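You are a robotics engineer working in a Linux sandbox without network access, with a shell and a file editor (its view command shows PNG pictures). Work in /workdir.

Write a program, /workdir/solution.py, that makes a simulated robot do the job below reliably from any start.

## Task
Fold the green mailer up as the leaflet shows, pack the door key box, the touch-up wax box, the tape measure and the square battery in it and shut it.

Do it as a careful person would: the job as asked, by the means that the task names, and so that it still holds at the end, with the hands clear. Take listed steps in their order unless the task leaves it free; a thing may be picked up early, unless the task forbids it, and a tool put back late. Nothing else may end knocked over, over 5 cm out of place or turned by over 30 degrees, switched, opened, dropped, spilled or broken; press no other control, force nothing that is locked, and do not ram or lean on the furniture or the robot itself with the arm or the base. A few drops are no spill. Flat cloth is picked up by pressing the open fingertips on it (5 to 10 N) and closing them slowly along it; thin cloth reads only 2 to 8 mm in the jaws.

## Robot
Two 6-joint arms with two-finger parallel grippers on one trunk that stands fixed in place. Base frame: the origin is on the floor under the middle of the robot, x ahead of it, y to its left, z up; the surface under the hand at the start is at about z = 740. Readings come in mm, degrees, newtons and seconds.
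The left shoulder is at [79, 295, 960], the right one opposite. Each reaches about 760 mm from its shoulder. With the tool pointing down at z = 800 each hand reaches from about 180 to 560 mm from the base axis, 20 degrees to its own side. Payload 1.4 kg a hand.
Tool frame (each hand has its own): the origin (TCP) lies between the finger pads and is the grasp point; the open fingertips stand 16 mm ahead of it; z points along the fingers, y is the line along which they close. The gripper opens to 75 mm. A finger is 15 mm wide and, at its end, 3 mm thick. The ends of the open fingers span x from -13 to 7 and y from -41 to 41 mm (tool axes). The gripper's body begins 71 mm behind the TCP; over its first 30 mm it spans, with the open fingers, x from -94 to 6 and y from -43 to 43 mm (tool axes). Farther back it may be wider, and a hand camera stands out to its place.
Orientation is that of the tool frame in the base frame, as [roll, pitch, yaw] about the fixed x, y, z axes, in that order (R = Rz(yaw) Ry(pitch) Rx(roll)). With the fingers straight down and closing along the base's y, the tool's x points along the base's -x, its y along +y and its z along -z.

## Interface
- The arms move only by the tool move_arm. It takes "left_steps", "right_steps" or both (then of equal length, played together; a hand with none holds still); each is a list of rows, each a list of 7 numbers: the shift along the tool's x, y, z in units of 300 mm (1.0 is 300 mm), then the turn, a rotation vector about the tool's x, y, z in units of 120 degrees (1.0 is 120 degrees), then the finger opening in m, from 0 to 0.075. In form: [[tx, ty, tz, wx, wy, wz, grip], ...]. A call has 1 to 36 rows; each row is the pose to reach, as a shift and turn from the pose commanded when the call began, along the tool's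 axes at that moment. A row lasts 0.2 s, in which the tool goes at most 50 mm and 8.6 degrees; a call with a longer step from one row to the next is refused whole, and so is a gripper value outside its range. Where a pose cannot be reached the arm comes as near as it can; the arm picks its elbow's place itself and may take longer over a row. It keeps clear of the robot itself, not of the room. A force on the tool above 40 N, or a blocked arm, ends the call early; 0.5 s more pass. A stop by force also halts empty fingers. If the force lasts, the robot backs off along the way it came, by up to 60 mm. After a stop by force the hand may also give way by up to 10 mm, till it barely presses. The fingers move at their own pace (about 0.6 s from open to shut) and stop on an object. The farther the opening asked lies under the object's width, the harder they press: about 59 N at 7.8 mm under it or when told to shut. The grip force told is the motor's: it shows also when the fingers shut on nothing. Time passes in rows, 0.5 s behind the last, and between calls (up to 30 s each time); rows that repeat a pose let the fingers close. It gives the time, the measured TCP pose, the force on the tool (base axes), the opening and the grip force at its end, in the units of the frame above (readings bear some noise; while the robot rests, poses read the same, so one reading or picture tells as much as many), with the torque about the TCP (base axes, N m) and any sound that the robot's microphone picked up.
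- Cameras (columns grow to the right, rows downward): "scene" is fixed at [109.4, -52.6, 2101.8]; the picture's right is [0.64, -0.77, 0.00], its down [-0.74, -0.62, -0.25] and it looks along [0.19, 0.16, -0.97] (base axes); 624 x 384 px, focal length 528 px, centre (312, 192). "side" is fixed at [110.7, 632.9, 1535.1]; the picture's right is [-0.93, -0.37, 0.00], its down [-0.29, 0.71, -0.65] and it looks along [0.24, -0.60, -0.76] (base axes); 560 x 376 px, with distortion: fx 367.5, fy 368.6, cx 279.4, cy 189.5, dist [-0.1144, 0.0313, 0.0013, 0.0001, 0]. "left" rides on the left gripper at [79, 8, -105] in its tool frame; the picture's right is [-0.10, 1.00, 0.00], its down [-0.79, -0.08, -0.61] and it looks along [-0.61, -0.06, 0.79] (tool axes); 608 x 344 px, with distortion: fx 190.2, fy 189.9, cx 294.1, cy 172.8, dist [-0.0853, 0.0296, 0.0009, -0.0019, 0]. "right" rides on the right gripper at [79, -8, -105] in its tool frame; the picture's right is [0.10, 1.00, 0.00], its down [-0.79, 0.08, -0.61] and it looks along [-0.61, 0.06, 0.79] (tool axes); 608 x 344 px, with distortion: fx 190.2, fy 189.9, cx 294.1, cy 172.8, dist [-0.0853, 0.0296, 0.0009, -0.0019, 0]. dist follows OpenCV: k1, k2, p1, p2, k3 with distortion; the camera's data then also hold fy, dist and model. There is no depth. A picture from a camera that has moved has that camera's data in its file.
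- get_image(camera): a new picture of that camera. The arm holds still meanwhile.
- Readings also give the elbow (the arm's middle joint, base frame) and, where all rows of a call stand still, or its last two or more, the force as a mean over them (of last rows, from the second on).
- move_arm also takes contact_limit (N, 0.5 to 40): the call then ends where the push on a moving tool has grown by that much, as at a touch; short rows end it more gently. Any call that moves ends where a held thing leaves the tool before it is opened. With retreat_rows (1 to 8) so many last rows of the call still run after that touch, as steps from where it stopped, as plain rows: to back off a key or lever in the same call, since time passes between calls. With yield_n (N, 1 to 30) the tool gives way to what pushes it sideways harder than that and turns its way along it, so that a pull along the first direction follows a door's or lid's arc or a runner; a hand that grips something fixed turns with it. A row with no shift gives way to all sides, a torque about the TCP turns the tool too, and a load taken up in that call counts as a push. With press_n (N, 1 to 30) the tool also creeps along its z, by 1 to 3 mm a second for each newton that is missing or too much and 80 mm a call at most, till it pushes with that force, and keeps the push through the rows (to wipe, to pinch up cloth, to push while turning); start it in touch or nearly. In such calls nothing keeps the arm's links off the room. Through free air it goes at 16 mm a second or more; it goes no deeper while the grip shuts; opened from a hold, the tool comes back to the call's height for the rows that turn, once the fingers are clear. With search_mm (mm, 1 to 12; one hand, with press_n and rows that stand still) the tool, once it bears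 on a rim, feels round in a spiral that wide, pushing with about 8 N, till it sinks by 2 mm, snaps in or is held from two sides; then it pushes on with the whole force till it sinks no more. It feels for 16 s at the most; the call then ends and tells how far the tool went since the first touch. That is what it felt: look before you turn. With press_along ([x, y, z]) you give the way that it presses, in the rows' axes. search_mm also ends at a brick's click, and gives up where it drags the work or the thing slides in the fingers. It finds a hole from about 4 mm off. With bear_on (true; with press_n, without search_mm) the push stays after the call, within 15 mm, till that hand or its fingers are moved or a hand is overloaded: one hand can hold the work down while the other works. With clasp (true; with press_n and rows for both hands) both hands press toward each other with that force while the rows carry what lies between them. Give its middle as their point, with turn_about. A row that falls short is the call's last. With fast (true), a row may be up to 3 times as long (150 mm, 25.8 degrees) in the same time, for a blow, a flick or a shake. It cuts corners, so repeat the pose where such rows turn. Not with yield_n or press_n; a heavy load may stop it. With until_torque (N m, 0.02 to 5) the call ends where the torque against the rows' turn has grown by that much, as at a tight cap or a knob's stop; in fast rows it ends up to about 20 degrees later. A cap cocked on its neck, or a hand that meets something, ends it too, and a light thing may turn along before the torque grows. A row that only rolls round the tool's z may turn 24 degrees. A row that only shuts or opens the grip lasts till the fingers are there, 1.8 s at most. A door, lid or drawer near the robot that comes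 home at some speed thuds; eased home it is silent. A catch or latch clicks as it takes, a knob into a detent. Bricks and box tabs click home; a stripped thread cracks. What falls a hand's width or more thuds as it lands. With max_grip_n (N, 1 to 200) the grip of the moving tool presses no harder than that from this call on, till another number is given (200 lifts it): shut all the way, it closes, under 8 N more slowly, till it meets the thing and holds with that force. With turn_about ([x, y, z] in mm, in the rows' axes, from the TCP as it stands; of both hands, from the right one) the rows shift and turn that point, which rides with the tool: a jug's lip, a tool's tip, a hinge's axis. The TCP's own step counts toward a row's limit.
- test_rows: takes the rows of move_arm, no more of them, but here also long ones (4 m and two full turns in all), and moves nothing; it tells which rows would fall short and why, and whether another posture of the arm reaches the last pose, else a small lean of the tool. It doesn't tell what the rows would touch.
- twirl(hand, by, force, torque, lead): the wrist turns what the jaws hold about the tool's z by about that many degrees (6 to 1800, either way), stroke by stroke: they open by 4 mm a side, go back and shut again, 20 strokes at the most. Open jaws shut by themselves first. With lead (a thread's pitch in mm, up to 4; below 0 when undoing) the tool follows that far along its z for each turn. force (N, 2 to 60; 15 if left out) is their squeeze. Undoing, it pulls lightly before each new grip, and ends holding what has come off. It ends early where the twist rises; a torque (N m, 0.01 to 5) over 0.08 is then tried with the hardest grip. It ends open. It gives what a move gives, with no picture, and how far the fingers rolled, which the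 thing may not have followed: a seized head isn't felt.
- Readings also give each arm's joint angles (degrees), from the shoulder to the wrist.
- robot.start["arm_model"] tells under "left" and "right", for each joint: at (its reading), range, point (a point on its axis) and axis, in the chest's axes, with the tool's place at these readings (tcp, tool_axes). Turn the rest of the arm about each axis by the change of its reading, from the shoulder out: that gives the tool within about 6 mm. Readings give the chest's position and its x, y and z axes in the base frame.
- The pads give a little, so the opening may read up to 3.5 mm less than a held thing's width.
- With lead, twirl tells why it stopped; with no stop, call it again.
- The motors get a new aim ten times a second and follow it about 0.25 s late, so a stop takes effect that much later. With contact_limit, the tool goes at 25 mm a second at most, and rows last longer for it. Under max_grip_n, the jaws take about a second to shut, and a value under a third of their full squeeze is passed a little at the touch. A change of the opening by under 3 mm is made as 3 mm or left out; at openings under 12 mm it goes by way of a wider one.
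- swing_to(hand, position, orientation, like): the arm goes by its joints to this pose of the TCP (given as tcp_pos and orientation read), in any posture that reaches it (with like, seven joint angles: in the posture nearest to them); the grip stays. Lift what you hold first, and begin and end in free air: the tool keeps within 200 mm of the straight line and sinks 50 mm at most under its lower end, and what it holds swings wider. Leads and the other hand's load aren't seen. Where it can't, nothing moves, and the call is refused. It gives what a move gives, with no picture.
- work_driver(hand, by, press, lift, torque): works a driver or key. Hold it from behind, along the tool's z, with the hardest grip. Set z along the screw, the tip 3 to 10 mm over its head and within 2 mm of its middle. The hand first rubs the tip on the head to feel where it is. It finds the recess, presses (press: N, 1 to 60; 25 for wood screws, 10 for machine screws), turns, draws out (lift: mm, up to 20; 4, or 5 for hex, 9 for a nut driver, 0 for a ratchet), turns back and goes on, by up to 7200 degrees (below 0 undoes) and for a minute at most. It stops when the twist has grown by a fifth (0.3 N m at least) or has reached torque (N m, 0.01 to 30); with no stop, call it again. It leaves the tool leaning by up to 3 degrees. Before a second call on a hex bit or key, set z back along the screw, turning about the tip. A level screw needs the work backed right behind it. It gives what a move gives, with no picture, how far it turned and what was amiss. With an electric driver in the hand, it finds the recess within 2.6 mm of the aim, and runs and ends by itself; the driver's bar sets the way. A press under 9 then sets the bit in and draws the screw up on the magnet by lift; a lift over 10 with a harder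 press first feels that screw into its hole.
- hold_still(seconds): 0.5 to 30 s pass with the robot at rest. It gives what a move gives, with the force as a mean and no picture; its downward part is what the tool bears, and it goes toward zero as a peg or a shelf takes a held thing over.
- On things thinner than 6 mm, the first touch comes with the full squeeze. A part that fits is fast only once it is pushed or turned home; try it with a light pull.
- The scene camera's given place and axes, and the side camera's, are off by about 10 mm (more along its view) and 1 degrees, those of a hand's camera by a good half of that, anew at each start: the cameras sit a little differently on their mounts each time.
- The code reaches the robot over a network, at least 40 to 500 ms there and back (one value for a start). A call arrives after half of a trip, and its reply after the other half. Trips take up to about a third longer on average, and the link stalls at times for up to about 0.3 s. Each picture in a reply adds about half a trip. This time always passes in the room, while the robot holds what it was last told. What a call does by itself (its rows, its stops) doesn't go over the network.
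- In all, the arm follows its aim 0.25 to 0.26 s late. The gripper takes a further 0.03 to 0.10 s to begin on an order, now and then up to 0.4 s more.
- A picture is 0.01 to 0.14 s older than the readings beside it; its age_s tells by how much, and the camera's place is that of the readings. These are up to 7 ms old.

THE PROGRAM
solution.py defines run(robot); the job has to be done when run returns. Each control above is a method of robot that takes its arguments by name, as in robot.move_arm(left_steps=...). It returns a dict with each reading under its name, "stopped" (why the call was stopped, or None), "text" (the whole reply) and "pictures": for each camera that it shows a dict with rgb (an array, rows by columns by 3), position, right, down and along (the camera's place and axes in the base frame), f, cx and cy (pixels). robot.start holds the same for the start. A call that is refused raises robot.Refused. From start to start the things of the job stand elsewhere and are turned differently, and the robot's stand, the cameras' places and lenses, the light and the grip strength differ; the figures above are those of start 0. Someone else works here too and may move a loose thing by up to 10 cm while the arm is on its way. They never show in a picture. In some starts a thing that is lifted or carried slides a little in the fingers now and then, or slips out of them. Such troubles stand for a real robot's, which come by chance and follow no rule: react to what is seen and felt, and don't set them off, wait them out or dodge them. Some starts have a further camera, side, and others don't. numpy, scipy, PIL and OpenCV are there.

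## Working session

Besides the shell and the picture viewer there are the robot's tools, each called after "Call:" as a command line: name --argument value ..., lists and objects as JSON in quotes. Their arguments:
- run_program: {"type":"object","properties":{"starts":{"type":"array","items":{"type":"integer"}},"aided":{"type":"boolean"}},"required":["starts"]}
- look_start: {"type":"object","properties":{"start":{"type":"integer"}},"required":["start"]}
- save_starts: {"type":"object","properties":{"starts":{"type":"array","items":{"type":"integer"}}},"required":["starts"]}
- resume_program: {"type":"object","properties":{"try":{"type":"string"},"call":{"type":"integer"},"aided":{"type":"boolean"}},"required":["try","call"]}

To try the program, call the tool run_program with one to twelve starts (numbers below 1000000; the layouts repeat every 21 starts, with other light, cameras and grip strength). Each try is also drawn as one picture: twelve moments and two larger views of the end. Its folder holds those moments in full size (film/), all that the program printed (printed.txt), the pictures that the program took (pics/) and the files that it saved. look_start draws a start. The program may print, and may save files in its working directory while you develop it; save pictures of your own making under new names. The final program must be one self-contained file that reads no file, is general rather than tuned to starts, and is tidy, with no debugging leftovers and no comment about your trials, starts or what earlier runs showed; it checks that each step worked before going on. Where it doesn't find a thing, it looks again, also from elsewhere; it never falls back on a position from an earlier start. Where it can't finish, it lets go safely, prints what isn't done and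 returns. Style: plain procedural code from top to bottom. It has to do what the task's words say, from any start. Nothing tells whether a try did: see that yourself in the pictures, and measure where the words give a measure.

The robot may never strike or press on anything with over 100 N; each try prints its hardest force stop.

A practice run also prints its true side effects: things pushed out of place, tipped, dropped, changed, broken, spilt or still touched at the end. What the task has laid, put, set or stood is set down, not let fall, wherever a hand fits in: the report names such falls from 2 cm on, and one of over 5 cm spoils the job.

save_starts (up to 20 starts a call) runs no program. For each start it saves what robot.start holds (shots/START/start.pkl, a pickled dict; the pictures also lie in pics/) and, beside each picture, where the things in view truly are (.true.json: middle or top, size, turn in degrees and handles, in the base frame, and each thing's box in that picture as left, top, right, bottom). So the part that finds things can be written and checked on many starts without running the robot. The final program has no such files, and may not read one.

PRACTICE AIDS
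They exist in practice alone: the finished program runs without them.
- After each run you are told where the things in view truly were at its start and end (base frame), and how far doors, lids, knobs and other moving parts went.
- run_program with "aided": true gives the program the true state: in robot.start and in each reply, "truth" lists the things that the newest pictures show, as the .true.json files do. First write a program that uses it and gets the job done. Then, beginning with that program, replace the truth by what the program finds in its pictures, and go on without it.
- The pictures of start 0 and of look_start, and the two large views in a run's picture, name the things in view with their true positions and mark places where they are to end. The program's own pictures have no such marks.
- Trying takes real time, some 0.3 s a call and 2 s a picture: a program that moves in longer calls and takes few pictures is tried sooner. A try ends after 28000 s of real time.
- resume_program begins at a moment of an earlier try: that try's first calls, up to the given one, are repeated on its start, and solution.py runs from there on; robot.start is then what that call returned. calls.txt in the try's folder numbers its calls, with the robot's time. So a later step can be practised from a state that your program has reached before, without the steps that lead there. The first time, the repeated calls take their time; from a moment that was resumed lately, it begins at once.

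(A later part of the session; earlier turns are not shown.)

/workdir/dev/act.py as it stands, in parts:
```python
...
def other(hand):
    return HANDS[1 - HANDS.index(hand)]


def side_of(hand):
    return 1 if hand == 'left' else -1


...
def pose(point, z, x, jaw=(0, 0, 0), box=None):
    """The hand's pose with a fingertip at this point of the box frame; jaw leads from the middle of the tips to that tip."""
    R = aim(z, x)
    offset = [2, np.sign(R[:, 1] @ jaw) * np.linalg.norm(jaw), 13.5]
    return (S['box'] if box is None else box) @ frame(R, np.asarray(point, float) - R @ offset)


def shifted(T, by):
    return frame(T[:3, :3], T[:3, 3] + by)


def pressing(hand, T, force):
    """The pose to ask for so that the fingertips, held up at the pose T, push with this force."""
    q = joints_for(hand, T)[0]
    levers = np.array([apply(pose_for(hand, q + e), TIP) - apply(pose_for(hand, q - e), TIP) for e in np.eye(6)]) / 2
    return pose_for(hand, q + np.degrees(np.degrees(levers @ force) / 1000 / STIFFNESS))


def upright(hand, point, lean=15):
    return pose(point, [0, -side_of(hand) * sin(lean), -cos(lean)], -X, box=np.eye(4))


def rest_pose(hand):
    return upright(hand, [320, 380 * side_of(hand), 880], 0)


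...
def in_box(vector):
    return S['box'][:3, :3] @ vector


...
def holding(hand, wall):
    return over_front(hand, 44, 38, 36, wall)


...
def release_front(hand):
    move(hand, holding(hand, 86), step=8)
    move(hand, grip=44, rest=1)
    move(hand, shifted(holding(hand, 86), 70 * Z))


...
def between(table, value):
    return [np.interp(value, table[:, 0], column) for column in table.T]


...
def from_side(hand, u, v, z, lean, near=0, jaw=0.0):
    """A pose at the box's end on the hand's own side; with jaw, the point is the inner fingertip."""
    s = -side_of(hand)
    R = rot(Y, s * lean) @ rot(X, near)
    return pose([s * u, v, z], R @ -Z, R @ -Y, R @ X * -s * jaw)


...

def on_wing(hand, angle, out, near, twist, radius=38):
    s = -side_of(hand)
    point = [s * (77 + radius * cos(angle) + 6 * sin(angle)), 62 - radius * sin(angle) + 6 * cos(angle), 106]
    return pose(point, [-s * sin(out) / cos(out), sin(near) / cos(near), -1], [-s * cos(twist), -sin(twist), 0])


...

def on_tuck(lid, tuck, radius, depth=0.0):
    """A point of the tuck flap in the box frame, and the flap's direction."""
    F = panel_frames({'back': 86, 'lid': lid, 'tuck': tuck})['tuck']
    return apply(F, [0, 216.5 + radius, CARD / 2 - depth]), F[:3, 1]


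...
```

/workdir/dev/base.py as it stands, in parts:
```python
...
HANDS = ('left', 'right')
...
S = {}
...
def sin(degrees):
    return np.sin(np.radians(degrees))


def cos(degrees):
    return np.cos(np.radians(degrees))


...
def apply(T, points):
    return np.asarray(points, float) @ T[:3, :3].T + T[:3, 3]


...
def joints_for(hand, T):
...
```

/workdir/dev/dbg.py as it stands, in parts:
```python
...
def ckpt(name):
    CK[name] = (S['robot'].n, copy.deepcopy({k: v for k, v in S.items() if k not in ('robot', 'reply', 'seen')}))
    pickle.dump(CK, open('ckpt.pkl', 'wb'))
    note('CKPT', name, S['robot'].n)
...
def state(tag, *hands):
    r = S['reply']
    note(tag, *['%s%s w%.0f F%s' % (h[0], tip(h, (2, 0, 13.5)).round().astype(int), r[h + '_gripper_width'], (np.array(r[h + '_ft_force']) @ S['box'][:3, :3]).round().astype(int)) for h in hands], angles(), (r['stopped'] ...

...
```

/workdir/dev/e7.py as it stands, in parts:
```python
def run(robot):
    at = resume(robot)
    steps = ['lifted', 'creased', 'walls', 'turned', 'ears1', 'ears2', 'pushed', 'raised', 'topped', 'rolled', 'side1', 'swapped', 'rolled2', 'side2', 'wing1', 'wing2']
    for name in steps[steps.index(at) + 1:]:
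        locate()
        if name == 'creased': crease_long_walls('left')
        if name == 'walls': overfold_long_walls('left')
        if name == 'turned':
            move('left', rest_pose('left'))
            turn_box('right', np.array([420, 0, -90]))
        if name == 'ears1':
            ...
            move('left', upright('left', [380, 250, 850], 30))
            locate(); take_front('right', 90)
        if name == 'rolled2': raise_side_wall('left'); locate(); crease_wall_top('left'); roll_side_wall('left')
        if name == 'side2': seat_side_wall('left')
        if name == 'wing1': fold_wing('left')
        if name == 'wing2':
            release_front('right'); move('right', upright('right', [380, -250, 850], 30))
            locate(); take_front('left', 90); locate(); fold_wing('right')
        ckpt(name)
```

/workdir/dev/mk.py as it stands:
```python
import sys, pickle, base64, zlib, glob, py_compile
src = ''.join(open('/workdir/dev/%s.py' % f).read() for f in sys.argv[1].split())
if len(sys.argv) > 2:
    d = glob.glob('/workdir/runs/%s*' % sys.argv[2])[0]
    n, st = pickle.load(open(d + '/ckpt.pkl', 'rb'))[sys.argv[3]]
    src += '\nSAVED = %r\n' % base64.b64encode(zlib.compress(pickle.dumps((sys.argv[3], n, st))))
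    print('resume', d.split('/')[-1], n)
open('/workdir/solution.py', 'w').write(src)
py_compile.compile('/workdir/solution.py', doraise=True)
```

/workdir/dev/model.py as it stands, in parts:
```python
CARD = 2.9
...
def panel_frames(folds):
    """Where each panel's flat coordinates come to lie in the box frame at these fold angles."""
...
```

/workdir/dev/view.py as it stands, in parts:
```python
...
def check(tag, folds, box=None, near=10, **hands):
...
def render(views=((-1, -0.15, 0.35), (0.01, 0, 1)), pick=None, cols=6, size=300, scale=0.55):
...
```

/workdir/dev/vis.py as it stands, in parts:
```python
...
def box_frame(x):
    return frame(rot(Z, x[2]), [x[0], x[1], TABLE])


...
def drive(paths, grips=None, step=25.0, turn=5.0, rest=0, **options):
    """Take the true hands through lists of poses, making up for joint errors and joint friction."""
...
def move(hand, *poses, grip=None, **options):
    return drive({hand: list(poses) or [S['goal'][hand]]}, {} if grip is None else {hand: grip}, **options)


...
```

```bash
cd /workdir; cat dev/view.py dev/clear.py dev/pre.py dev/loc.py dev/mont.py; cat tmp/p6.py; ls runs/038*; ls runs/038*/pics | tail
```

```text
def grid(lo, hi, d=6):
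    ax = [np.linspace(a, b, max(2, int((b - a) / d) + 1)) for a, b in zip(lo, hi)]
    P = np.stack(np.meshgrid(*ax, indexing='ij'), -1).reshape(-1, 3)
    return P[((P == lo) | (P == hi)).any(1)]
def finger_points():
    out = []
    for z in np.arange(13.5, -70, -3):
        x0 = np.interp(-z, [-13.5, 0, 30, 45, 52], [-3, -16, -35, -60, -88]); t = np.interp(-z, [-13.5, 14, 50], [3, 7, 21])
        out += [(x, y, z) for x in np.linspace(x0, 8, int((8 - x0) / 4) + 2) for y in (0, t * (1 if x > -40 else 0.6))]
    return np.array(out)
FP = finger_points(); BODY = grid([-94, -43, -101], [7, 43, -71]); CAMP = np.vstack([grid([68, -16, -132], [102, 16, -100]), grid([0, -8, -124], [70, 8, -108])])
BALL = np.random.default_rng(0).normal(size=(60, 3)); BALL /= np.linalg.norm(BALL, axis=1)[:, None]
def hand_parts(h, T, w):
    P, m = spheres(h, T, w)
    d = {'f+': apply(T, FP + [0, w / 2, 0]), 'f-': apply(T, (FP + [0, w / 2, 0]) * [1, -1, 1]), 'body': apply(T, BODY), 'cam': apply(T, CAMP)}
    for i in [3] + list(range(14, len(SPH))): d['w%d' % i] = P[i] + BALL * SPH_R[i]
    return d
def panel_gap(P, F, shape):
    q = apply(inv(F), P); A = np.array(shape, float); Bb = np.roll(A, -1, 0); E = Bb - A
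    t = np.clip(((q[:, None, :2] - A) * E).sum(2) / np.maximum((E * E).sum(1), 1e-9), 0, 1)
    d = np.linalg.norm(q[:, None, :2] - A - t[..., None] * E, axis=2).min(1)
    cross = ((A[:, 1] > q[:, None, 1]) != (Bb[:, 1] > q[:, None, 1])) & (q[:, None, 0] < A[:, 0] + (q[:, None, 1] - A[:, 1]) * E[:, 0] / np.where(E[:, 1] == 0, 1e-9, E[:, 1]))
    d[cross.sum(1) % 2 == 1] = 0
    return np.hypot(d, np.maximum(np.abs(q[:, 2] - CARD / 2) - CARD / 2, 0)).min()
from scipy.spatial import cKDTree
def check(tag, folds, box=None, near=10, **hands):
    box = S['box'] if box is None else box
    F = panel_frames(folds); out = []; parts = {}
    for h, (T, w) in hands.items():
        P, m = spheres(h, T, w); parts[h] = d = hand_parts(h, T, w)
        out.append('%s m%.0f slab%.0f' % (h[0].upper(), m, body_gap(P)))
        for k, P in d.items():
            g = {n: panel_gap(P, box @ F[n], PANELS[n][3]) for n in PANELS}; g['table'] = P[:, 2].min() - TABLE
            out += ['%s~%s %.0f' % (k, short(n), x) for n, x in g.items() if x < near]
    if len(parts) == 2:
        t = cKDTree(np.vstack(list(parts['left'].values())))
        g, k = min((t.query(P)[0].min(), k) for k, P in parts['right'].items())
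        out.append('pair %.0f(%s)' % (g, k))
    print(tag, '|', ', '.join(out))
    SHOTS.append((tag, F, box, parts))
SHOTS = []
def render(views=((-1, -0.15, 0.35), (0.01, 0, 1)), pick=None, cols=6, size=300, scale=0.55):
    tiles = []
    for tag, F, box, parts in (SHOTS if pick is None else [SHOTS[i] for i in pick]):
        for v in views:
            R = aim(-unit(v), np.cross(-unit(v), Z) if abs(v[2]) < 0.9 else -Y); c = box[:3, 3] + 90 * Z
            im = np.full((size, size, 3), 255, np.uint8); items = []
            for n in PANELS: items.append((apply(box @ F[n], [(*p, 1.5) for p in PANELS[n][3]]), (90, 190, 90), False))
            for h, d in parts.items():
                for k, P in d.items(): items.append((P, (220, 140, 90) if h == 'left' else (90, 120, 230), True))
            for P, col, hull in sorted(items, key=lambda i: -((i[0] - c) @ R)[:, 2].mean()):
                px = np.round(((P - c) @ R)[:, :2] * scale + size / 2).astype(np.int32)
                px = cv2.convexHull(px) if hull else px
                o = im.copy(); cv2.fillPoly(o, [px], col); im = cv2.addWeighted(o, .6, im, .4, 0); cv2.polylines(im, [px], True, (40, 40, 40), 1, cv2.LINE_AA)
            cv2.putText(im, tag, (3, 14), 0, .45, (0, 0, 0)); tiles.append(im)
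    tiles += [0 * tiles[0]] * (-len(tiles) % cols)
    cv2.imwrite('/workdir/tmp/m.png', np.vstack([np.hstack(tiles[i:i + cols]) for i in range(0, len(tiles), cols)]))

SPH = [(0, [82, 0, -116], 16), (0, [31, 0, -120], 10), (0, [-42, 0, -91], 25), (0, [-45, 0, -115], 25), (0, [-9, 28, -80], 16), (0, [-9, -28, -80], 16), (0, [-82, 30, -83], 15), (0, [-82, -30, -83], 15),
       (0, [-9, 47, -33], 10), (0, [-9, -47, -33], 10), (0, [0, 39, 2], 6), (0, [0, -39, 2], 6), (0, [-50, 40, -55], 11), (0, [-50, -40, -55], 11),
       (1, [5, 0, 0], 28), (2, [77, 0, 83], 33), (2, [75, 0, 40], 28), (2, [7, 0, -5], 33), (2, [37, 0, 29], 18), (3, [-62, 0, 4], 29), (3, [-120, 0, 0], 30), (3, [-180, 0, 0], 30)]
SPH_R = np.array([s[2] for s in SPH], float)
def spheres(hand, T, w=75):
    side = 1 if hand == 'left' else -1
    q, m = joints_for(hand, T)
    A = rot(Z, -side * q[0]); base = np.array([60, 300 * side, 960.])
    upper, fore, wrist = rot(Y, q[1]), rot(Y, q[1] + q[2] - 90), rot(Y, q[1] + q[2] + q[3] - 90)
    j5 = A @ (20 * X + upper @ [0, 0, 264.0]) + base + A @ fore @ [245, 0, 60]
    L = [T, frame(A @ wrist @ rot(Z, side * (q[4] - 90)), j5 + A @ wrist @ [74, 0, 0]), frame(A @ wrist, j5), frame(A @ fore, j5)]
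    return np.array([apply(L[l], np.array(p, float) - (Y * np.sign(p[1]) * (75 - w) / 2 if 8 <= i < 14 else 0)) for i, (l, p, r) in enumerate(SPH)]), m
def body_gap(P):
    return (np.hypot(np.maximum(P[:, 0] - 171, 0), np.maximum(np.maximum(P[:, 2] - 864, 779 - P[:, 2]), 0)) - SPH_R).min()
def pair_gap(P, Q):
    return (np.linalg.norm(P[:, None] - Q[None], axis=2) - SPH_R[:, None] - SPH_R).min()
def gaps(L, R, wl=75, wr=75):
    (P, a), (Q, b) = spheres('left', L, wl), spheres('right', R, wr)
    return 'margin %.0f %.0f body %.0f %.0f pair %.0f' % (a, b, body_gap(P), body_gap(Q), pair_gap(P, Q))
for f in 'base cam model vis dbg act clear view'.split(): exec(open('/workdir/dev/%s.py'%f).read())
import sys, json, pickle, glob
def loadpic(path):
    p = json.load(open(path + '.json')); p['rgb'] = cv2.imread(path + '.png')[..., ::-1].copy()
    return p
def rectify(pic, C, B, k=2.0, ur=(-230, 230), vr=(-130, 290), z=3.0):
    u, v = np.meshgrid(np.arange(ur[0], ur[1], 1 / k), np.arange(vr[1], vr[0], -1 / k))
    px, d = project(pic, C, apply(B, np.stack([u, v, u * 0 + z], -1)))
    return sample(pic['rgb'], px)
import sys,cv2,numpy as np
# usage: mont.py cols scale gain files...
cols=int(sys.argv[1]); sc=float(sys.argv[2]); gain=float(sys.argv[3]); fs=sys.argv[4:]
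ims=[cv2.imread(f) for f in fs]
w,h=int(608*sc),int(344*sc)
out=[]
for f,i in zip(fs,ims):
    k=min(w/i.shape[1],h/i.shape[0]); j=cv2.resize(i,None,fx=k,fy=k,interpolation=cv2.INTER_CUBIC if k>1 else cv2.INTER_AREA)[:h,:w]
    j=(255*(j/255.)**(1/gain)).astype(np.uint8)
    c=np.zeros((h,w,3),np.uint8); c[:j.shape[0],:j.shape[1]]=j
    cv2.putText(c,f.split('/')[-1][:-4],(3,14),0,0.5,(0,255,255),1); out.append(c)
while len(out)%cols: out.append(np.zeros_like(out[0]))
cv2.imwrite('/workdir/tmp/m.png',np.vstack([np.hstack(out[i:i+cols]) for i in range(0,len(out),cols)]))
exec(open('/workdir/dev/pre.py').read())
S['box']=box_frame([420,0,-90])
L=(holding('left',83),3)
for bw in (70,90):
  for a in (-35,-5,10,25,40,55,70,100,130,160):
    W={'front':83,'back':bw,'right back ear':max(a,0)}
    check('%d %d'%(bw,a),W,left=L,right=(on_ear('right',1,*between(EAR_COURSE[1],a)),0),near=9)
calls.txt
ckpt.pkl
film
film.png
log.txt
printed.txt
solution.pyls: cannot access 'runs/038*/pics': No such file or directory
```

```bash
cd /workdir; cat runs/038*/log.txt | tail -60; ls runs/038*/film; ls start0 start0/pics
```

```text
roll 45 r[112 -12  80] w40 F[ 1  7 -4] box(429,14,1;-89,0) FW=88 LBE=89 LFE=99 RBE=90 RFE=96 RIW=6 ROW=63 RWT=42 
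roll 60 r[ 85 -14  63] w66 F[1 3 1] box(429,14,1;-89,0) FW=88 LBE=89 LFE=99 RBE=90 RFE=96 RIW=8 ROW=76 RWT=55 
roll 80 r[ 71 -12  44] w72 F[2 5 1] box(429,14,1;-89,0) BW=84 FW=88 LBE=89 LFE=99 RBE=90 RFE=96 RIW=11 ROW=90 RWT=66 
roll 100 r[69 -8 36] w64 F[ 0  4 -2] box(429,14,1;-89,0) BW=84 FW=88 LBE=89 LFE=99 RBE=92 RFE=96 RIW=13 ROW=91 RWT=84 
roll 120 r[68 -7 32] w54 F[ 2  0 -2] box(429,14,1;-89,0) BW=84 FW=88 LBE=89 LFE=99 RBE=91 RFE=96 RIW=22 ROW=90 RWT=92 
roll 140 r[71 -7 29] w42 F[ 3 -5  4] box(429,14,1;-89,0) BW=85 FW=88 LBE=89 LFE=99 RBE=90 RFE=95 RIW=33 ROW=90 RWT=96 
roll 160 r[76 -6 25] w28 F[ 4 -6  2] box(429,14,1;-89,0) BW=86 FW=88 LBE=89 LFE=99 RBE=90 RFE=93 RIW=53 ROW=90 RWT=98 
roll 170 r[79 -7 26] w21 F[ 5 -6  3] box(429,14,0;-89,0) BW=86 FW=88 LBE=89 LFE=99 RBE=89 RFE=91 RIW=62 ROW=89 RWT=98 
roll 180 r[80 -7 25] w20 F[ 8 -5  4] box(429,14,0;-89,0) BW=86 FW=88 LBE=89 LFE=99 RBE=89 RFE=89 RIW=66 ROW=89 RWT=95 
CKPT rolled 144
raised r[83 -5 28] w19 F[-4  6 -6] box(429,14,0;-89,0) BW=85 FW=88 LBE=89 LFE=99 RBE=89 RFE=89 RIW=72 ROW=89 RWT=92 
pinched r[85 -6 29] w12 F[-6  7 -4] box(429,14,0;-89,0) BW=85 FW=88 LBE=89 LFE=99 RBE=89 RFE=89 RIW=102 ROW=89 RWT=72 
lean -10 r[86 -9 27] w11 F[11 -6  6] box(429,13,1;-89,0) BW=85 FW=88 LBE=89 LFE=99 RBE=90 RFE=90 RIW=102 ROW=90 RWT=79 
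lean -18 r[86 -8 28] w14 F[13 -4  8] box(429,14,1;-89,0) BW=85 FW=89 LBE=89 LFE=99 RBE=90 RFE=90 RIW=99 ROW=90 RWT=82  heard: click, click
lean -25 r[87 -8 28] w17 F[13 -6  8] box(429,14,1;-89,0) BW=85 FW=89 LBE=89 LFE=99 RBE=90 RFE=90 RIW=98 ROW=90 RWT=82  SHORT the arm would meet the other arm; short by 3.0 mm and 3.0 degrees
open r[90 -7 33] w20 F[-5  5 -2] box(429,14,1;-89,0) BW=88 FW=89 LBE=89 LFE=99 RBE=90 RFE=90 RIW=96 ROW=90 RWT=83 
off r[201 -16 126] w30 F[ 0 -6 -1] box(429,13,1;-89,0) BW=88 FW=89 LBE=89 LFE=99 RFE=90 RWT=83 lid=-1 
CKPT side1 152
front held r[ 49 -57  37] w3 F[ 0 -5  9] box(426,5,0;-91,0) BW=88 FW=91 LFE=99 RBE=90 RFE=90 RIW=96 ROW=90 RWT=83 
CKPT swapped 160
lifted l[-239  -30   23] w0 F[ 4 -6  3] r[ 49 -58  67] w3 F[ 1  1 -4] box(424,3,28;-92,0) BW=88 FW=91 RBE=90 RFE=90 RIW=96 ROW=90 RWT=83 
under l[-197  -30    4] w0 F[-5  6 -4] box(421,2,26;-92,1) BW=88 FW=91 RBE=90 RFE=90 RIW=96 ROW=90 RWT=83 
down l[-170  -15   42] w0 F[-5  5 -2] r[ 56 -60  37] w3 F[ 3 -2 14] box(426,-4,0;-93,0) FW=91 LBE=89 LFE=99 LIW=12 LOW=16 LWT=14 RBE=90 RFE=90 RIW=96 ROW=90 RWT=83 
CKPT entered 163
top 143 64 l[-144  -11   55] w0 F[-4  5 -5] box(426,-7,1;-94,0) FW=91 LBE=88 LFE=99 LIW=4 LOW=44 LWT=5 RBE=90 RFE=90 RIW=96 ROW=90 RWT=83 
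top 119 78 l[-118   -8   73] w0 F[-4  5 -5] box(426,-7,1;-94,0) FW=91 LBE=88 LFE=99 LIW=4 LOW=67 LWT=5 RFE=90 RIW=96 ROW=90 RWT=83 
top 92 83 l[-88  -9  84] w0 F[-3 -1  3] box(426,-7,1;-94,0) FW=91 LBE=90 LFE=99 LIW=4 LOW=90 LWT=5 RFE=90 RIW=96 ROW=90 RWT=83 
top 78 81 l[-76  -8  81] w0 F[-5  0  4] box(426,-7,0;-94,0) FW=91 LBE=92 LFE=99 LIW=11 LOW=90 LWT=27 RFE=90 RIW=96 ROW=90 RWT=83 
top 69 73 l[-66  -7  66] w0 F[-3  1  6] box(426,-7,0;-94,0) FW=91 LBE=94 LFE=99 LIW=10 LOW=90 LWT=75 RFE=90 RIW=96 ROW=90 RWT=83 
top 66 64 l[-65  -6  62] w0 F[-3 -4 13] box(426,-7,0;-94,0) FW=91 LBE=93 LFE=99 LIW=2 LOW=91 LWT=86 RFE=90 RIW=96 ROW=90 RWT=83 
top 66 60 l[-65  -7  62] w0 F[-4 -1 15] box(426,-7,0;-94,0) FW=91 LBE=93 LFE=99 LIW=2 LOW=91 LWT=87 RFE=90 RIW=96 ROW=90 RWT=83 
held l[-65  -6  62] w0 F[-2 -2 16] box(426,-7,0;-94,0) FW=91 LBE=93 LFE=99 LIW=2 LOW=91 LWT=87 RFE=90 RIW=96 ROW=90 RWT=83 
sprung l[-149   -8   62] w0 F[ 3 -7  2] box(426,-7,0;-94,0) FW=91 LBE=89 LFE=99 LIW=2 LOW=51 LWT=49 RBE=90 RFE=90 RIW=96 ROW=90 RWT=83 
roll 45 l[-114  -12   81] w40 F[-3  5 -3] box(426,-6,1;-94,0) FW=91 LBE=89 LFE=99 LIW=2 LOW=60 LWT=50 RFE=90 RIW=96 ROW=90 RWT=83 
roll 60 l[-85 -13  65] w66 F[-1  6 -3] box(426,-6,1;-94,0) FW=91 LBE=89 LFE=99 LIW=3 LOW=71 LWT=66 RFE=90 RIW=96 ROW=90 RWT=83 
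roll 80 l[-69 -12  46] w72 F[-2  4 -1] box(426,-6,0;-94,0) FW=91 LBE=89 LFE=99 LIW=5 LOW=85 LWT=77 RBE=90 RFE=90 RIW=96 ROW=90 RWT=83 
roll 100 l[-67  -8  39] w62 F[-1  5 -2] box(426,-6,0;-94,0) FW=91 LBE=90 LFE=99 LIW=7 LOW=90 LWT=89 RBE=90 RFE=90 RIW=96 ROW=90 RWT=83 
roll 120 l[-66  -6  34] w54 F[-1 -1  0] box(426,-6,0;-94,0) FW=91 LBE=90 LFE=99 LIW=12 LOW=90 LWT=99 RBE=90 RFE=90 RIW=96 ROW=90 RWT=83 
roll 140 l[-69  -6  29] w42 F[-3 -4  2] box(426,-6,0;-94,0) FW=91 LBE=90 LFE=98 LIW=32 LOW=90 LWT=99 RBE=90 RFE=90 RIW=96 ROW=90 RWT=83 
roll 160 l[-75  -6  27] w27 F[-3 -4  2] box(426,-6,1;-94,0) FW=91 LBE=90 LFE=95 LIW=53 LOW=90 LWT=99 RBE=90 RFE=90 RIW=96 ROW=90 RWT=83 
roll 170 l[-78  -6  27] w21 F[-4 -7  4] box(426,-6,0;-94,0) FW=91 LBE=89 LFE=91 LIW=62 LOW=89 LWT=98 RBE=90 RFE=90 RIW=96 ROW=90 RWT=83 
roll 180 l[-78  -6  27] w20 F[-6 -6  5] box(426,-6,0;-94,0) FW=91 LBE=90 LFE=90 LIW=67 LOW=90 LWT=94 RBE=90 RFE=90 RIW=96 ROW=90 RWT=83 
CKPT rolled2 182
raised l[-82  -6  29] w19 F[ 6  6 -4] box(426,-6,0;-94,0) FW=91 LBE=89 LFE=89 LIW=72 LOW=89 LWT=91 RBE=90 RFE=90 RIW=96 ROW=90 RWT=83 
pinched l[-86  -6  31] w12 F[ 3  3 -4] box(426,-6,0;-94,0) FW=91 LBE=89 LFE=90 LIW=102 LOW=89 LWT=72 RBE=90 RFE=90 RIW=96 ROW=90 RWT=83 
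lean -10 l[-87 -10  29] w11 F[-9 -5  8] box(426,-6,0;-93,0) FW=91 LBE=90 LFE=90 LIW=102 LOW=90 LWT=79 RBE=90 RFE=90 RIW=96 ROW=90 RWT=83 
lean -18 l[-88  -8  30] w14 F[-12  -6   8] box(427,-6,1;-94,0) FW=91 LBE=90 LFE=90 LIW=91 LOW=90 LWT=89 RBE=90 RFE=90 RIW=96 ROW=90 RWT=83  heard: click, click
lean -25 l[-88  -8  29] w18 F[-14  -6   9] box(427,-6,1;-94,0) FW=91 LBE=90 LFE=90 LIW=90 LOW=90 LWT=90 RBE=90 RFE=90 RIW=96 ROW=90 RWT=83 
open l[-86  -7  34] w19 F[ 4  5 -1] box(427,-6,1;-94,0) FW=91 LBE=90 LFE=90 LIW=91 LOW=90 LWT=89 RBE=90 RFE=90 RIW=96 ROW=90 RWT=83 
off l[-192  -20  129] w30 F[ 1 -8  0] box(427,-6,1;-94,0) BW=89 FW=91 LWT=89 RBE=90 RFE=90 RIW=96 ROW=90 RWT=83 lid=-1 
CKPT side2 190
at wing l[-106   85  101] w0 F[-2 11 -3] box(427,-6,1;-94,0) FW=91 LBE=90 LIW=91 LOW=90 LWT=89 RBE=90 RFE=90 RIW=96 ROW=90 RWT=83 
wing l[-55  77 132] w0 F[-5 -3  2] r[ 49 -60  36] w3 F[ 3  0 18] box(425,-4,0;-93,0) FW=90 LLW=3 LWT=89 RBE=90 RFE=90 RIW=96 ROW=90 RWT=83 lid=13 
let go l[-173   16  122] w0 F[ 0  0 -3] box(425,-4,1;-93,0) BW=91 FW=91 LLW=2 LWT=89 RBE=90 RFE=90 RIW=96 ROW=90 RWT=83 lid=9 
CKPT wing1 194
front held l[-46 -55  37] w3 F[ 1 -5 11] box(420,-23,1;-95,1) BW=91 FW=90 LBE=90 LFE=90 LIW=91 LLW=2 LOW=90 LWT=89 RFE=90 lid=8 
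at wing r[114  84 101] w0 F[ 1  7 -2] box(420,-23,1;-95,0) FW=90 LBE=90 LFE=90 LIW=91 LLW=2 LOW=90 LWT=89 RBE=90 ROW=90 RWT=83 
wing r[ 53  74 131] w0 F[ 5 -4  4] l[-64 -53  37] w3 F[ 0 -4 12] box(420,-23,1;-95,0) FW=90 LBE=90 LFE=90 LIW=91 LLW=2 LOW=90 LWT=89 RLW=1 RWT=83 lid=11 
let go r[180  17 118] w0 F[-1  0 -4] box(419,-23,1;-96,0) BW=91 FW=90 LBE=90 LFE=90 LIW=91 LLW=2 LOW=90 LWT=89 RWT=83 lid=9 
CKPT wing2 206
00_351s.png
01_371s.png
02_391s.png
03_412s.png
04_434s.png
05_459s.png
06_459s.png
07_485s.png
08_511s.png
09_539s.png
10_572s.png
11_578s.png
start0:
pics

start0/pics:
000_left.json
000_left.png
000_right.json
000_right.png
000_scene.json
000_scene.png
000_side.json
000_side.png
```

View /workdir/start0/pics/000_scene.png

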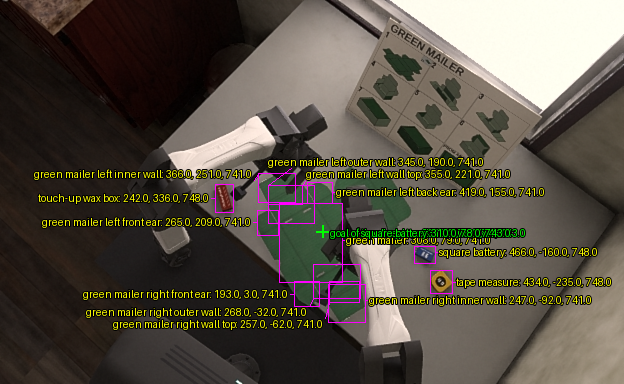

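```bash
cd /workdir
python3 - <<'E'
import re
s=open('/workdir/dev/act.py').read()
a=s.index('def on_wing'); b=s.index('def on_tuck')
s=s[:a]+'''def on_wing(hand, angle, radius=39):
    s = -side_of(hand)
    _, out, near, twist = between(WING_COURSE, angle)
    point = [s * (77 + radius * cos(angle) + 3 * sin(angle)), 54 - 9 * cos(angle) - radius * sin(angle) + 3 * cos(angle), 108]
    return pose(point, [-s * sin(out) / cos(out), sin(near) / cos(near), -1], [-s * cos(twist), -sin(twist), 0])


WING_COURSE = np.array(((-45, 55, -15, 0), (0, 55, -15, 0), (45, 50, 0, 0), (90, 42, 20, 10), (125, 38, 30, 10), (175, 34, 38, 10)))


def fold_wing(hand):
    s = -side_of(hand)
    start = shifted(on_wing(hand, 0), in_box([0, 30, 0]))
    move(hand, shifted(start, in_box([s * 80, -60, 20])), shifted(start, in_box([s * 50, 0, 10])), start, grip=0); state('at wing', hand)
    for a in range(0, 171, 15):
        move(hand, pressing(hand, on_wing(hand, a), in_box([-s * sin(a), -cos(a), 0]) * 4.5), step=6); state('wing %d' % a, hand)
    move(hand, rest=10); state('wing', hand, other(hand))
    move(hand, *[on_wing(hand, a) for a in range(165, 59, -15)], shifted(on_wing(hand, 60), in_box([s * 80, -10, 20])), step=15); state('let go', hand)


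'''+s[b:]
open('/workdir/dev/act.py','w').write(s)
s=open('/workdir/dev/e7.py').read()
s=s.replace("'wing1', 'wing2']","'wing1']")
open('/workdir/dev/e7.py','w').write(s)
E
cat > tmp/p7.py <<'E'
exec(open('/workdir/dev/pre.py').read())
S['box']=box_frame([427,-6,-94])
R=(holding('right',90),3)
W0={'front':90,'back':90}
for w in ('left ','right '):
    W0.update({w+'outer':90,w+'top':90,w+'inner':90,w+'front ear':90,w+'back ear':90})
for a in range(0,171,30):
    W=dict(W0,lid=10*cos(a)); W['left wing']=a
    check('%d'%a,W,right=R,left=(on_wing('left',a),0),near=7)
render()
E
python3 tmp/p7.py; python3 dev/mk.py "base cam model vis dbg act e7" 038 side2
```

```text
0 | R m56 slab152, f+~front 0, f-~front 0, w15~tuck 6, L m21 slab274, f+~LW 0, f-~LW 0, pair 149(body)
30 | R m56 slab152, f+~front 0, f-~front 0, L m28 slab257, f+~LW 0, f-~LW 1, pair 139(body)
60 | R m56 slab152, f+~front 0, f-~front 0, L m29 slab239, f+~LW 0, f-~LW 0, pair 122(f-)
90 | R m56 slab152, f+~front 0, f-~front 0, L m31 slab223, f+~LW 0, f-~LW 0, pair 105(f-)
120 | R m56 slab152, f+~front 0, f-~front 0, L m26 slab212, f+~LW 0, f-~LW 0, pair 86(body)
150 | R m56 slab152, f+~front 0, f-~front 0, L m23 slab211, f+~LW 1, f-~LW 0, pair 59(body)
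resume 038_start11 190
```

Call:
resume_program --try "038_start11" --call 190 --aided true

```text
start 11: the program ran to its end; ended at 547 s after 15 calls; force stops 0; side effects: welcome box front is still touched; picture: runs/039_start11/film.png
truly, at the start (base frame, mm): green mailer middle [469.0, 137.0, 741.0], turned 179.0 degrees; door key box middle [395.0, 387.0, 748.0], turned 0.0 degrees; green mailer inside top [469.0, 133.0, 743.0], turned 179.0 degrees; touch-up wax box middle [521.0, 399.0, 748.0], turned 165.0 degrees; tape measure middle [532.0, -152.0, 748.0], turned 99.0 degrees; square battery middle [340.0, -327.0, 748.0], turned -6.0 degrees; green mailer right front ear middle [362.0, 221.0, 741.0], turned to -0.0 degrees (shut 90.0, open 0.0); green mailer right inner wall middle [287.0, 140.0, 741.0], turned to 0.0 degrees (shut 90.0, open 0.0); green mailer right wall top middle [319.0, 140.0, 741.0], turned to 0.0 degrees (shut 90.0, open 0.0); green mailer right outer wall middle [351.0, 139.0, 741.0], turned to 0.0 degrees (shut 90.0, open 0.0); green mailer front wall middle [471.0, 219.0, 741.0], turned to -0.0 degrees (shut 90.0, open 0.0); green mailer right back ear middle [358.0, 57.0, 741.0], turned to 0.0 degrees (shut 90.0, open 0.0); green mailer back wall middle [467.0, 53.0, 741.0], turned to 0.0 degrees (shut 90.0, open 0.0); green mailer left front ear middle [579.0, 216.0, 741.0], turned to -0.0 degrees (shut 90.0, open 0.0); green mailer right lid wing middle [367.0, -26.0, 742.0], turned to -0.0 degrees (shut 90.0, open 0.0); green mailer left outer wall middle [586.0, 134.0, 741.0], turned to -0.0 degrees (shut 90.0, open 0.0)
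truly, at the end (base frame, mm): green mailer middle [425.0, -3.0, 741.0], turned -93.0 degrees; door key box middle [395.0, 387.0, 748.0], turned 0.0 degrees; green mailer inside top [429.0, -4.0, 743.0], turned -93.0 degrees; touch-up wax box middle [521.0, 399.0, 748.0], turned 165.0 degrees; tape measure middle [531.0, -156.0, 748.0], turned 103.0 degrees; square battery middle [340.0, -327.0, 748.0], turned -6.0 degrees; green mailer right front ear middle [391.0, -87.0, 769.0], turned to 89.5 degrees (shut 90.0, open 0.0); green mailer right wall top middle [421.0, -89.0, 800.0], turned to 83.3 degrees (shut 90.0, open 0.0); green mailer front wall middle [372.0, -1.0, 770.0], turned to 90.5 degrees (shut 90.0, open 0.0); green mailer right inner wall middle [422.0, -85.0, 772.0], turned to 95.9 degrees (shut 90.0, open 0.0); green mailer right outer wall middle [421.0, -92.0, 771.0], turned to 89.5 degrees (shut 90.0, open 0.0); green mailer right back ear middle [452.0, -90.0, 769.0], turned to 89.5 degrees (shut 90.0, open 0.0); green mailer left lid wing middle [465.0, 72.0, 853.0], turned to 90.7 degrees (shut 90.0, open 0.0); green mailer back wall middle [480.0, -6.0, 771.0], turned to 89.3 degrees (shut 90.0, open 0.0); green mailer left wall top middle [429.0, 82.0, 800.0], turned to 88.6 degrees (shut 90.0, open 0.0); green mailer right lid wing middle [478.0, -104.0, 853.0], turned to 0.1 degrees (shut 90.0, open 0.0)
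truly, parts that move: green mailer right front ear turns from 90 (shut) to 0 (open) degrees: -0 at the start, -0 to 96.3 on the way, 89.5 at the end; green mailer right inner wall turns from 90 (shut) to 0 (open) degrees: 0 at the start, 0 to 101.9 on the way, 95.9 at the end; green mailer right wall top turns from 90 (shut) to 0 (open) degrees: 0 at the start, 0 to 98.1 on the way, 83.3 at the end; green mailer right outer wall turns from 90 (shut) to 0 (open) degrees: 0 at the start, 0 to 90.6 on the way, 89.5 at the end; green mailer front wall turns from 90 (shut) to 0 (open) degrees: -0 at the start, -0 to 91.3 on the way, 90.5 at the end; green mailer right back ear turns from 90 (shut) to 0 (open) degrees: 0 at the start, 0 to 92 on the way, 89.5 at the end; green mailer back wall turns from 90 (shut) to 0 (open) degrees: 0 at the start, 0 to 89.4 on the way, 89.3 at the end; green mailer left front ear turns from 90 (shut) to 0 (open) degrees: -0 at the start, -0 to 99 on the way, 89.9 at the end
```

```bash
cd /workdir; cat runs/039*/log.txt | sed -E 's/ (FW|BW|[LR][BF]E|[LR][IO]W|[LR]WT)=[0-9]+//g'
```

```text
at wing l[-115   74  101] w0 F[-3 11 -3] box(427,-6,1;-94,0) 
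wing 0 l[-114   38  102] w0 F[-3 11 -2] box(426,-5,1;-93,1) LLW=16 
wing 15 l[-114   28  103] w0 F[-4 10 -3] box(424,-4,2;-92,1) LLW=23 
wing 30 l[-109   20  106] w0 F[-4  9 -2] box(424,-4,2;-92,2) LLW=37 
wing 45 l[-102   11  108] w0 F[-4  7 -2] box(424,-4,2;-92,1) LLW=59 
wing 60 l[-91   2 108] w0 F[-3  6 -3] box(424,-4,1;-92,1) LLW=83 
wing 75 l[-80   2 109] w0 F[-4  6 -3] box(424,-4,1;-92,0) LLW=98 
wing 90 l[-66   1 111] w0 F[-1  5 -2] box(424,-4,0;-92,0) LLW=104 
wing 105 l[-56   8 111] w0 F[-1  6 -2] box(424,-4,0;-92,0) LLW=114 lid=-4 
wing 120 l[-47  18 111] w0 F[ 0  6 -2] box(425,-4,0;-92,0) LLW=127 lid=-6 
wing 135 l[-41  28 111] w0 F[ 0  3 -2] box(425,-4,0;-93,0) LLW=139 lid=-8 
wing 150 l[-38  36 110] w0 F[-2 -6  2] box(425,-4,0;-93,0) LLW=146 lid=-10 
wing 165 l[-35  45 109] w0 F[-1 -9  1] box(425,-4,0;-93,0) LLW=154 lid=-11 
wing l[-35  46 109] w0 F[ 1 -9  1] r[ 48 -59  37] w3 F[ 2  1 17] box(425,-4,0;-93,0) LLW=155 lid=-11 
let go l[-179    6  125] w0 F[ 2 -5  0] box(425,-3,0;-93,0) LLW=91 
CKPT wing1 205
```

```bash
cd /workdir
python3 - <<'E'
s=open('/workdir/dev/act.py').read()
a=s.index('def on_tuck')
s=s[:a]+'''def lid_frame(panel, lid, tuck=0):
    return panel_frames({'back': 90, 'lid': lid, 'tuck': tuck})[panel]


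def holding_tuck(hand, lid, tuck, out=0, slant=25):
    s = -side_of(hand)
    return pose([s * (46 + out), 246, CARD / 2], [-s * cos(slant), -sin(slant), 0], -Y, box=S['box'] @ lid_frame('tuck', lid, tuck))


def on_tuck(hand, lid, tuck, lean, near, radius=33, u=10):
    s = -side_of(hand)
    return from_side(hand, u, *apply(lid_frame('tuck', lid, tuck), [0, 216.5 + radius, -2])[1:], lean, near)


def on_lid(hand, lid, lean, near, radius=75, u=15):
    return from_side(hand, u, *apply(lid_frame('lid', lid), [0, 111.7 + radius, -2])[1:], lean, near)
'''
open('/workdir/dev/act.py','w').write(s)
E
cat > tmp/p7.py <<'E'
exec(open('/workdir/dev/pre.py').read())
S['box']=box_frame([427,-6,-94])
R=(holding('right',90),3)
W0={'front':90,'back':90}
for w in ('left ','right '):
    W0.update({w+'outer':90,w+'top':90,w+'inner':90,w+'front ear':90,w+'back ear':90})
for sl in (20,35):
  for a in (0,40,80,118):
    W=dict(W0,lid=0,tuck=a)
    T=holding_tuck('left',0,a,slant=sl)
    check('%d %d'%(sl,a),W,right=R,left=(T,3),near=9); print(joints_for('left',T)[0])
SHOTS.clear()
W1=dict(W0); W1['left wing']=W1['right wing']=90
for lid,t,near in ((0,64,20),(10,85,20),(45,85,35),(54,114,55),(66,110,55)):
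    B=on_tuck('right',lid,t,40,near); A=on_lid('left',max(lid,45),40,-5)
    check('%d %d'%(lid,t),dict(W1,lid=lid,tuck=t),right=(B,0),left=(A,0),near=9); print(joints_for('right',B)[0],joints_for('left',A)[0])
render(cols=4)
E
python3 tmp/p7.py
```

```text
20 0 | R m56 slab152, f+~front 0, f-~front 0, L m20 slab296, f+~tuck 0, f-~tuck 0, pair 92(body)
[ 14.3  35.6  84.3  33.9  22.4 -62. ]
20 40 | R m56 slab152, f+~front 0, f-~front 0, L m28 slab218, f+~tuck 0, f-~tuck 0, pair 76(body)
[ 16.8  19.6 124.3 -22.1  29.8 -70.1]
20 80 | R m56 slab152, f+~front 0, f-~front 0, L m7 slab111, f+~tuck 0, f-~tuck 0, pair 68(body)
[ 18.6  35.1 141.6 -80.6  34.4 -85.6]
20 118 | R m56 slab152, f+~front 0, f-~front 0, L m-32 slab113, f+~tuck 0, f-~tuck 0, body~front 8, body~LFE 7, body~LO 4, body~LT 6, pair 69(body)
[  18.    65.1  128.1 -120.3   33.  -102. ]
35 0 | R m56 slab152, f+~front 0, f-~front 0, L m29 slab303, f+~tuck 0, f-~tuck 0, pair 90(w15)
[ 18.3  37.3  72.3  50.9  37.5 -66. ]
35 40 | R m56 slab152, f+~front 0, f-~front 0, L m47 slab223, f+~tuck 0, f-~tuck 0, pair 75(body)
[ 22.8  13.2 124.1 -11.7  48.9 -70.9]
35 80 | R m56 slab152, f+~front 0, f-~front 0, L m6 slab86, f+~tuck 0, f-~tuck 0, pair 64(body)
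[ 26.4  31.2 147.4 -81.8  57.2 -85.5]
35 118 | R m56 slab152, f+~front 0, f-~front 0, L m-41 slab83, f+~tuck 0, f-~tuck 0, body~front 0, body~LFE 1, body~LO 1, body~LT 0, body~LI 1, pair 67(body)
[  25.2   70.   129.6 -128.9   54.5 -102. ]
0 64 | R m66 slab188, f+~tuck 0, f-~tuck 0, L m25 slab204, f+~lid 0, f+~tuck 0, f+~LW 0, f-~lid 0, f-~tuck 0, body~lid 4, body~tuck 0, body~LW 8, pair 45(f+)
[ 24.3  21.5 102.   17.3  68.3  43.5] [22.6 50.1 69.1 51.7 50.6 20. ]
10 85 | R m65 slab159, f+~tuck 1, f-~tuck 0, L m25 slab204, f+~lid 0, f+~tuck 0, f+~LW 1, f-~lid 0, f-~tuck 0, body~lid 6, body~tuck 8, pair 40(f+)
[ 26.   19.  110.2  11.1  69.4  44.8] [22.6 50.1 69.1 51.7 50.6 20. ]
45 85 | R m36 slab59, f+~tuck 1, f-~tuck 0, L m25 slab204, f+~lid 0, f-~lid 0, pair 47(f+)
[ 36.3  12.  138.6 -21.7  88.3  54.2] [22.6 50.1 69.1 51.7 50.6 20. ]
54 114 | R m27 slab46, f+~tuck 0, f-~tuck 0, L m30 slab193, f+~lid 0, f-~lid 0, pair 39(f+)
[ 45.9  22.4 148.1 -52.  112.9  57.6] [22.9 48.8 73.6 48.3 50.7 20.4]
66 110 | R m26 slab40, f+~front 8, f+~tuck 0, f-~front 5, f-~tuck 0, L m36 slab180, f+~lid 0, f-~lid 0, pair 40(f+)
[ 46.9  27.7 149.1 -58.1 113.8  58.2] [23.2 48.  78.2 44.2 50.7 20.8]
```

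View /workdir/tmp/m.png

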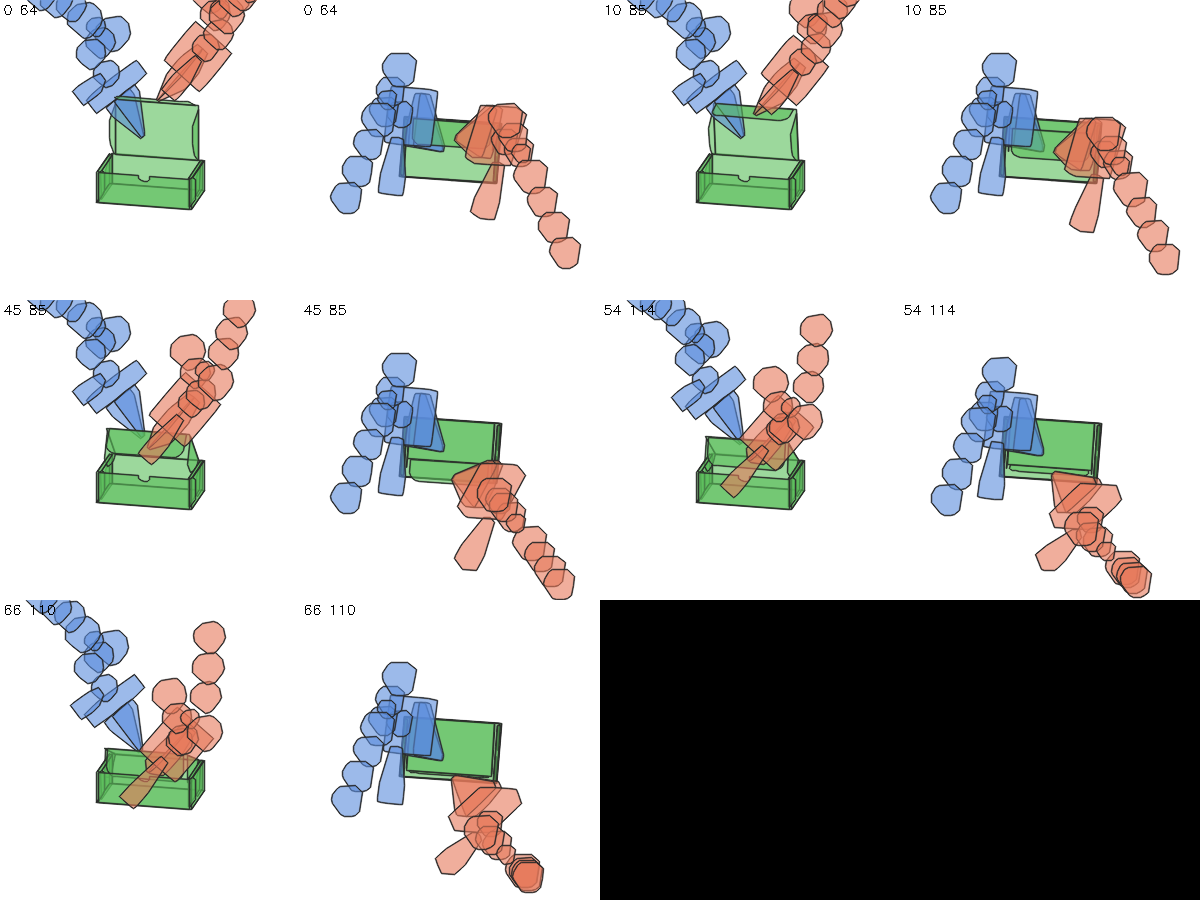

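```bash
cd /workdir; cat > tmp/p8.py <<'E'
exec(open('/workdir/dev/pre.py').read())
for bx in ([400,0,-90],[427,0,-90],[450,0,-90],[427,0,-100],[427,0,-80],[427,40,-90],[427,-40,-90]):
  S['box']=box_frame(bx)
  for sl in (0,8,15):
    print(bx,sl,[ '%.0f'%joints_for('left',holding_tuck('left',l,a,slant=sl))[1] for l,a in ((0,0),(-3,40),(-8,80),(-12,95),(-12,105),(-12,115),(-20,120))])
E
python3 tmp/p8.py
```

```text
[400, 0, -90] 0 ['9', '10', '4', '1', '-1', '-3', '-1']
[400, 0, -90] 8 ['12', '18', '10', '1', '-7', '-14', '-10']
[400, 0, -90] 15 ['18', '25', '12', '-0', '-11', '-20', '-16']
[427, 0, -90] 0 ['8', '9', '8', '6', '4', '2', '4']
[427, 0, -90] 8 ['12', '17', '15', '6', '-2', '-9', '-5']
[427, 0, -90] 15 ['17', '24', '17', '5', '-6', '-15', '-11']
[450, 0, -90] 0 ['7', '8', '9', '9', '8', '6', '8']
[450, 0, -90] 8 ['11', '16', '19', '10', '2', '-5', '-1']
[450, 0, -90] 15 ['17', '24', '20', '8', '-2', '-11', '-6']
[427, 0, -100] 0 ['-1', '-1', '-1', '-1', '-1', '-1', '-1']
[427, 0, -100] 8 ['6', '7', '8', '8', '3', '-8', '-3']
[427, 0, -100] 15 ['13', '15', '17', '13', '-1', '-13', '-7']
[427, 0, -80] 0 ['18', '13', '2', '-1', '-3', '-5', '-3']
[427, 0, -80] 8 ['21', '28', '6', '-1', '-8', '-14', '-11']
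[427, 0, -80] 15 ['25', '36', '9', '-2', '-12', '-20', '-16']
[427, 40, -90] 0 ['3', '3', '3', '3', '3', '1', '3']
[427, 40, -90] 8 ['8', '11', '13', '6', '-4', '-13', '-8']
[427, 40, -90] 15 ['15', '19', '18', '4', '-8', '-19', '-14']
[427, -40, -90] 0 ['13', '15', '10', '8', '5', '4', '6']
[427, -40, -90] 8 ['16', '22', '15', '7', '0', '-6', '-2']
[427, -40, -90] 15 ['21', '30', '17', '6', '-3', '-11', '-7']
```

```bash
cd /workdir; python3 - <<'E'
s=open('/workdir/dev/act.py').read()
s=s.replace("def holding_tuck(hand, lid, tuck, out=0, slant=25):","def holding_tuck(hand, lid, tuck, out=0, slant=12):")
s=s.replace("pose([s * (46 + out), 246, CARD / 2]","pose([s * (44 + out), 246, CARD / 2]")
s+='''

def crease_tuck(hand):
    move(hand, holding_tuck(hand, 0, 0, 130), holding_tuck(hand, 0, 0, 50), grip=50)
    move(hand, holding_tuck(hand, 0, 0), step=12)
    move(hand, grip=0, rest=3); state('tuck taken', hand)
    path = [holding_tuck(hand, -a / 7, a) for a in range(10, 121, 5)]
    path = [T for T in path if joints_for(hand, T)[1] > 2]
    move(hand, *path, turn=4, rest=15); state('tuck %d' % (5 + 5 * len(path)), hand)
    move(hand, *path[:7:-1], holding_tuck(hand, 0, 55), turn=5)
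    move(hand, grip=24, rest=1)
    move(hand, holding_tuck(hand, 0, 55, 120)); state('tuck off', hand)


def onto_tuck(hand, lid, tuck, near, force):
    return pressing(hand, on_tuck(hand, lid, tuck, 40, near), in_box([0, *force]))


def onto_lid(hand, lid, force, radius=75):
    return pressing(hand, on_lid(hand, lid, 40, 0, radius), in_box([0, -cos(lid), -sin(lid)]) * force)


def shut_lid(hand):
    helper = other(hand)
    start = on_tuck(hand, 0, 55, 40, 15)
    move(hand, shifted(start, in_box([-side_of(hand) * 120, -30, 50])), shifted(start, 40 * Z), shifted(start, 10 * Z), grip=0); state('over tuck', hand)
    for row in ((0, 62, 15, (0, -2)), (3, 75, 15, (0, -5)), (10, 85, 20, (0, -5)), (22, 85, 26, (0, -4)), (34, 85, 32, (0, -4)), (45, 85, 36, (0.5, -4))):
        move(hand, onto_tuck(hand, *row), step=6); state('lid %d %d' % row[:2], hand)
    above = on_lid(helper, 45, 40, 0)
    move(helper, shifted(above, in_box([-side_of(helper) * 120, 40, 60])), shifted(above, in_box([0, 25, 30])), grip=0)
    move(helper, onto_lid(helper, 47, 2), step=6); state('helper', hand, helper)
    for lid, tuck, near, force in ((48, 100, 46, (3.5, -3)), (50, 114, 55, (5.5, -2)), (58, 116, 55, (6, -1)), (64, 114, 55, (6, -0.5)), (70, 110, 55, (5, 0))):
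        drive({hand: [onto_tuck(hand, lid, tuck, near, force)], helper: [onto_lid(helper, lid, 4)]}, step=5); state('lid %d %d' % (lid, tuck), hand, helper)
    move(hand, shifted(on_tuck(hand, 70, 105, 40, 55), in_box([0, -25, 10])), step=10); state('tuck in', hand, helper)
    for lid, force in ((80, 6), (90, 8), (90, 14)):
        move(helper, onto_lid(helper, lid, force), step=5, rest=1); state('lid %d' % lid, helper)
    move(helper, rest=15)
    move(helper, on_lid(helper, 90, 40, 0), shifted(on_lid(helper, 90, 40, 0), 60 * Z), step=8); state('shut', helper)
    drive({h: [rest_pose(h)] for h in HANDS}); state('away')
    S['reply'] = S['robot'].hold_still(seconds=30); state('later')
'''
s=s.replace("    move(hand, shifted(holding(hand, 86), 70 * Z))\n","    move(hand, shifted(holding(hand, 86), 45 * Z), shifted(holding(hand, 86), in_box([-side_of(hand) * 90, -25, 80])))\n")
open('/workdir/dev/act.py','w').write(s)
s=open('/workdir/dev/e7.py').read()
s=s.replace("'wing1']","'tuck', 'wing1', 'wing2', 'free', 'shut']")
s=s.replace("        ckpt(name)","        if name == 'tuck': crease_tuck('left')\n        if name == 'free': release_front('left'); move('left', upright('left', [380, 250, 880], 30))\n        if name == 'shut': shut_lid('right')\n        ckpt(name)")
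open('/workdir/dev/e7.py','w').write(s)
E
python3 dev/mk.py "base cam model vis dbg act e7" 038 side2
```

```text
resume 038_start11 190
```

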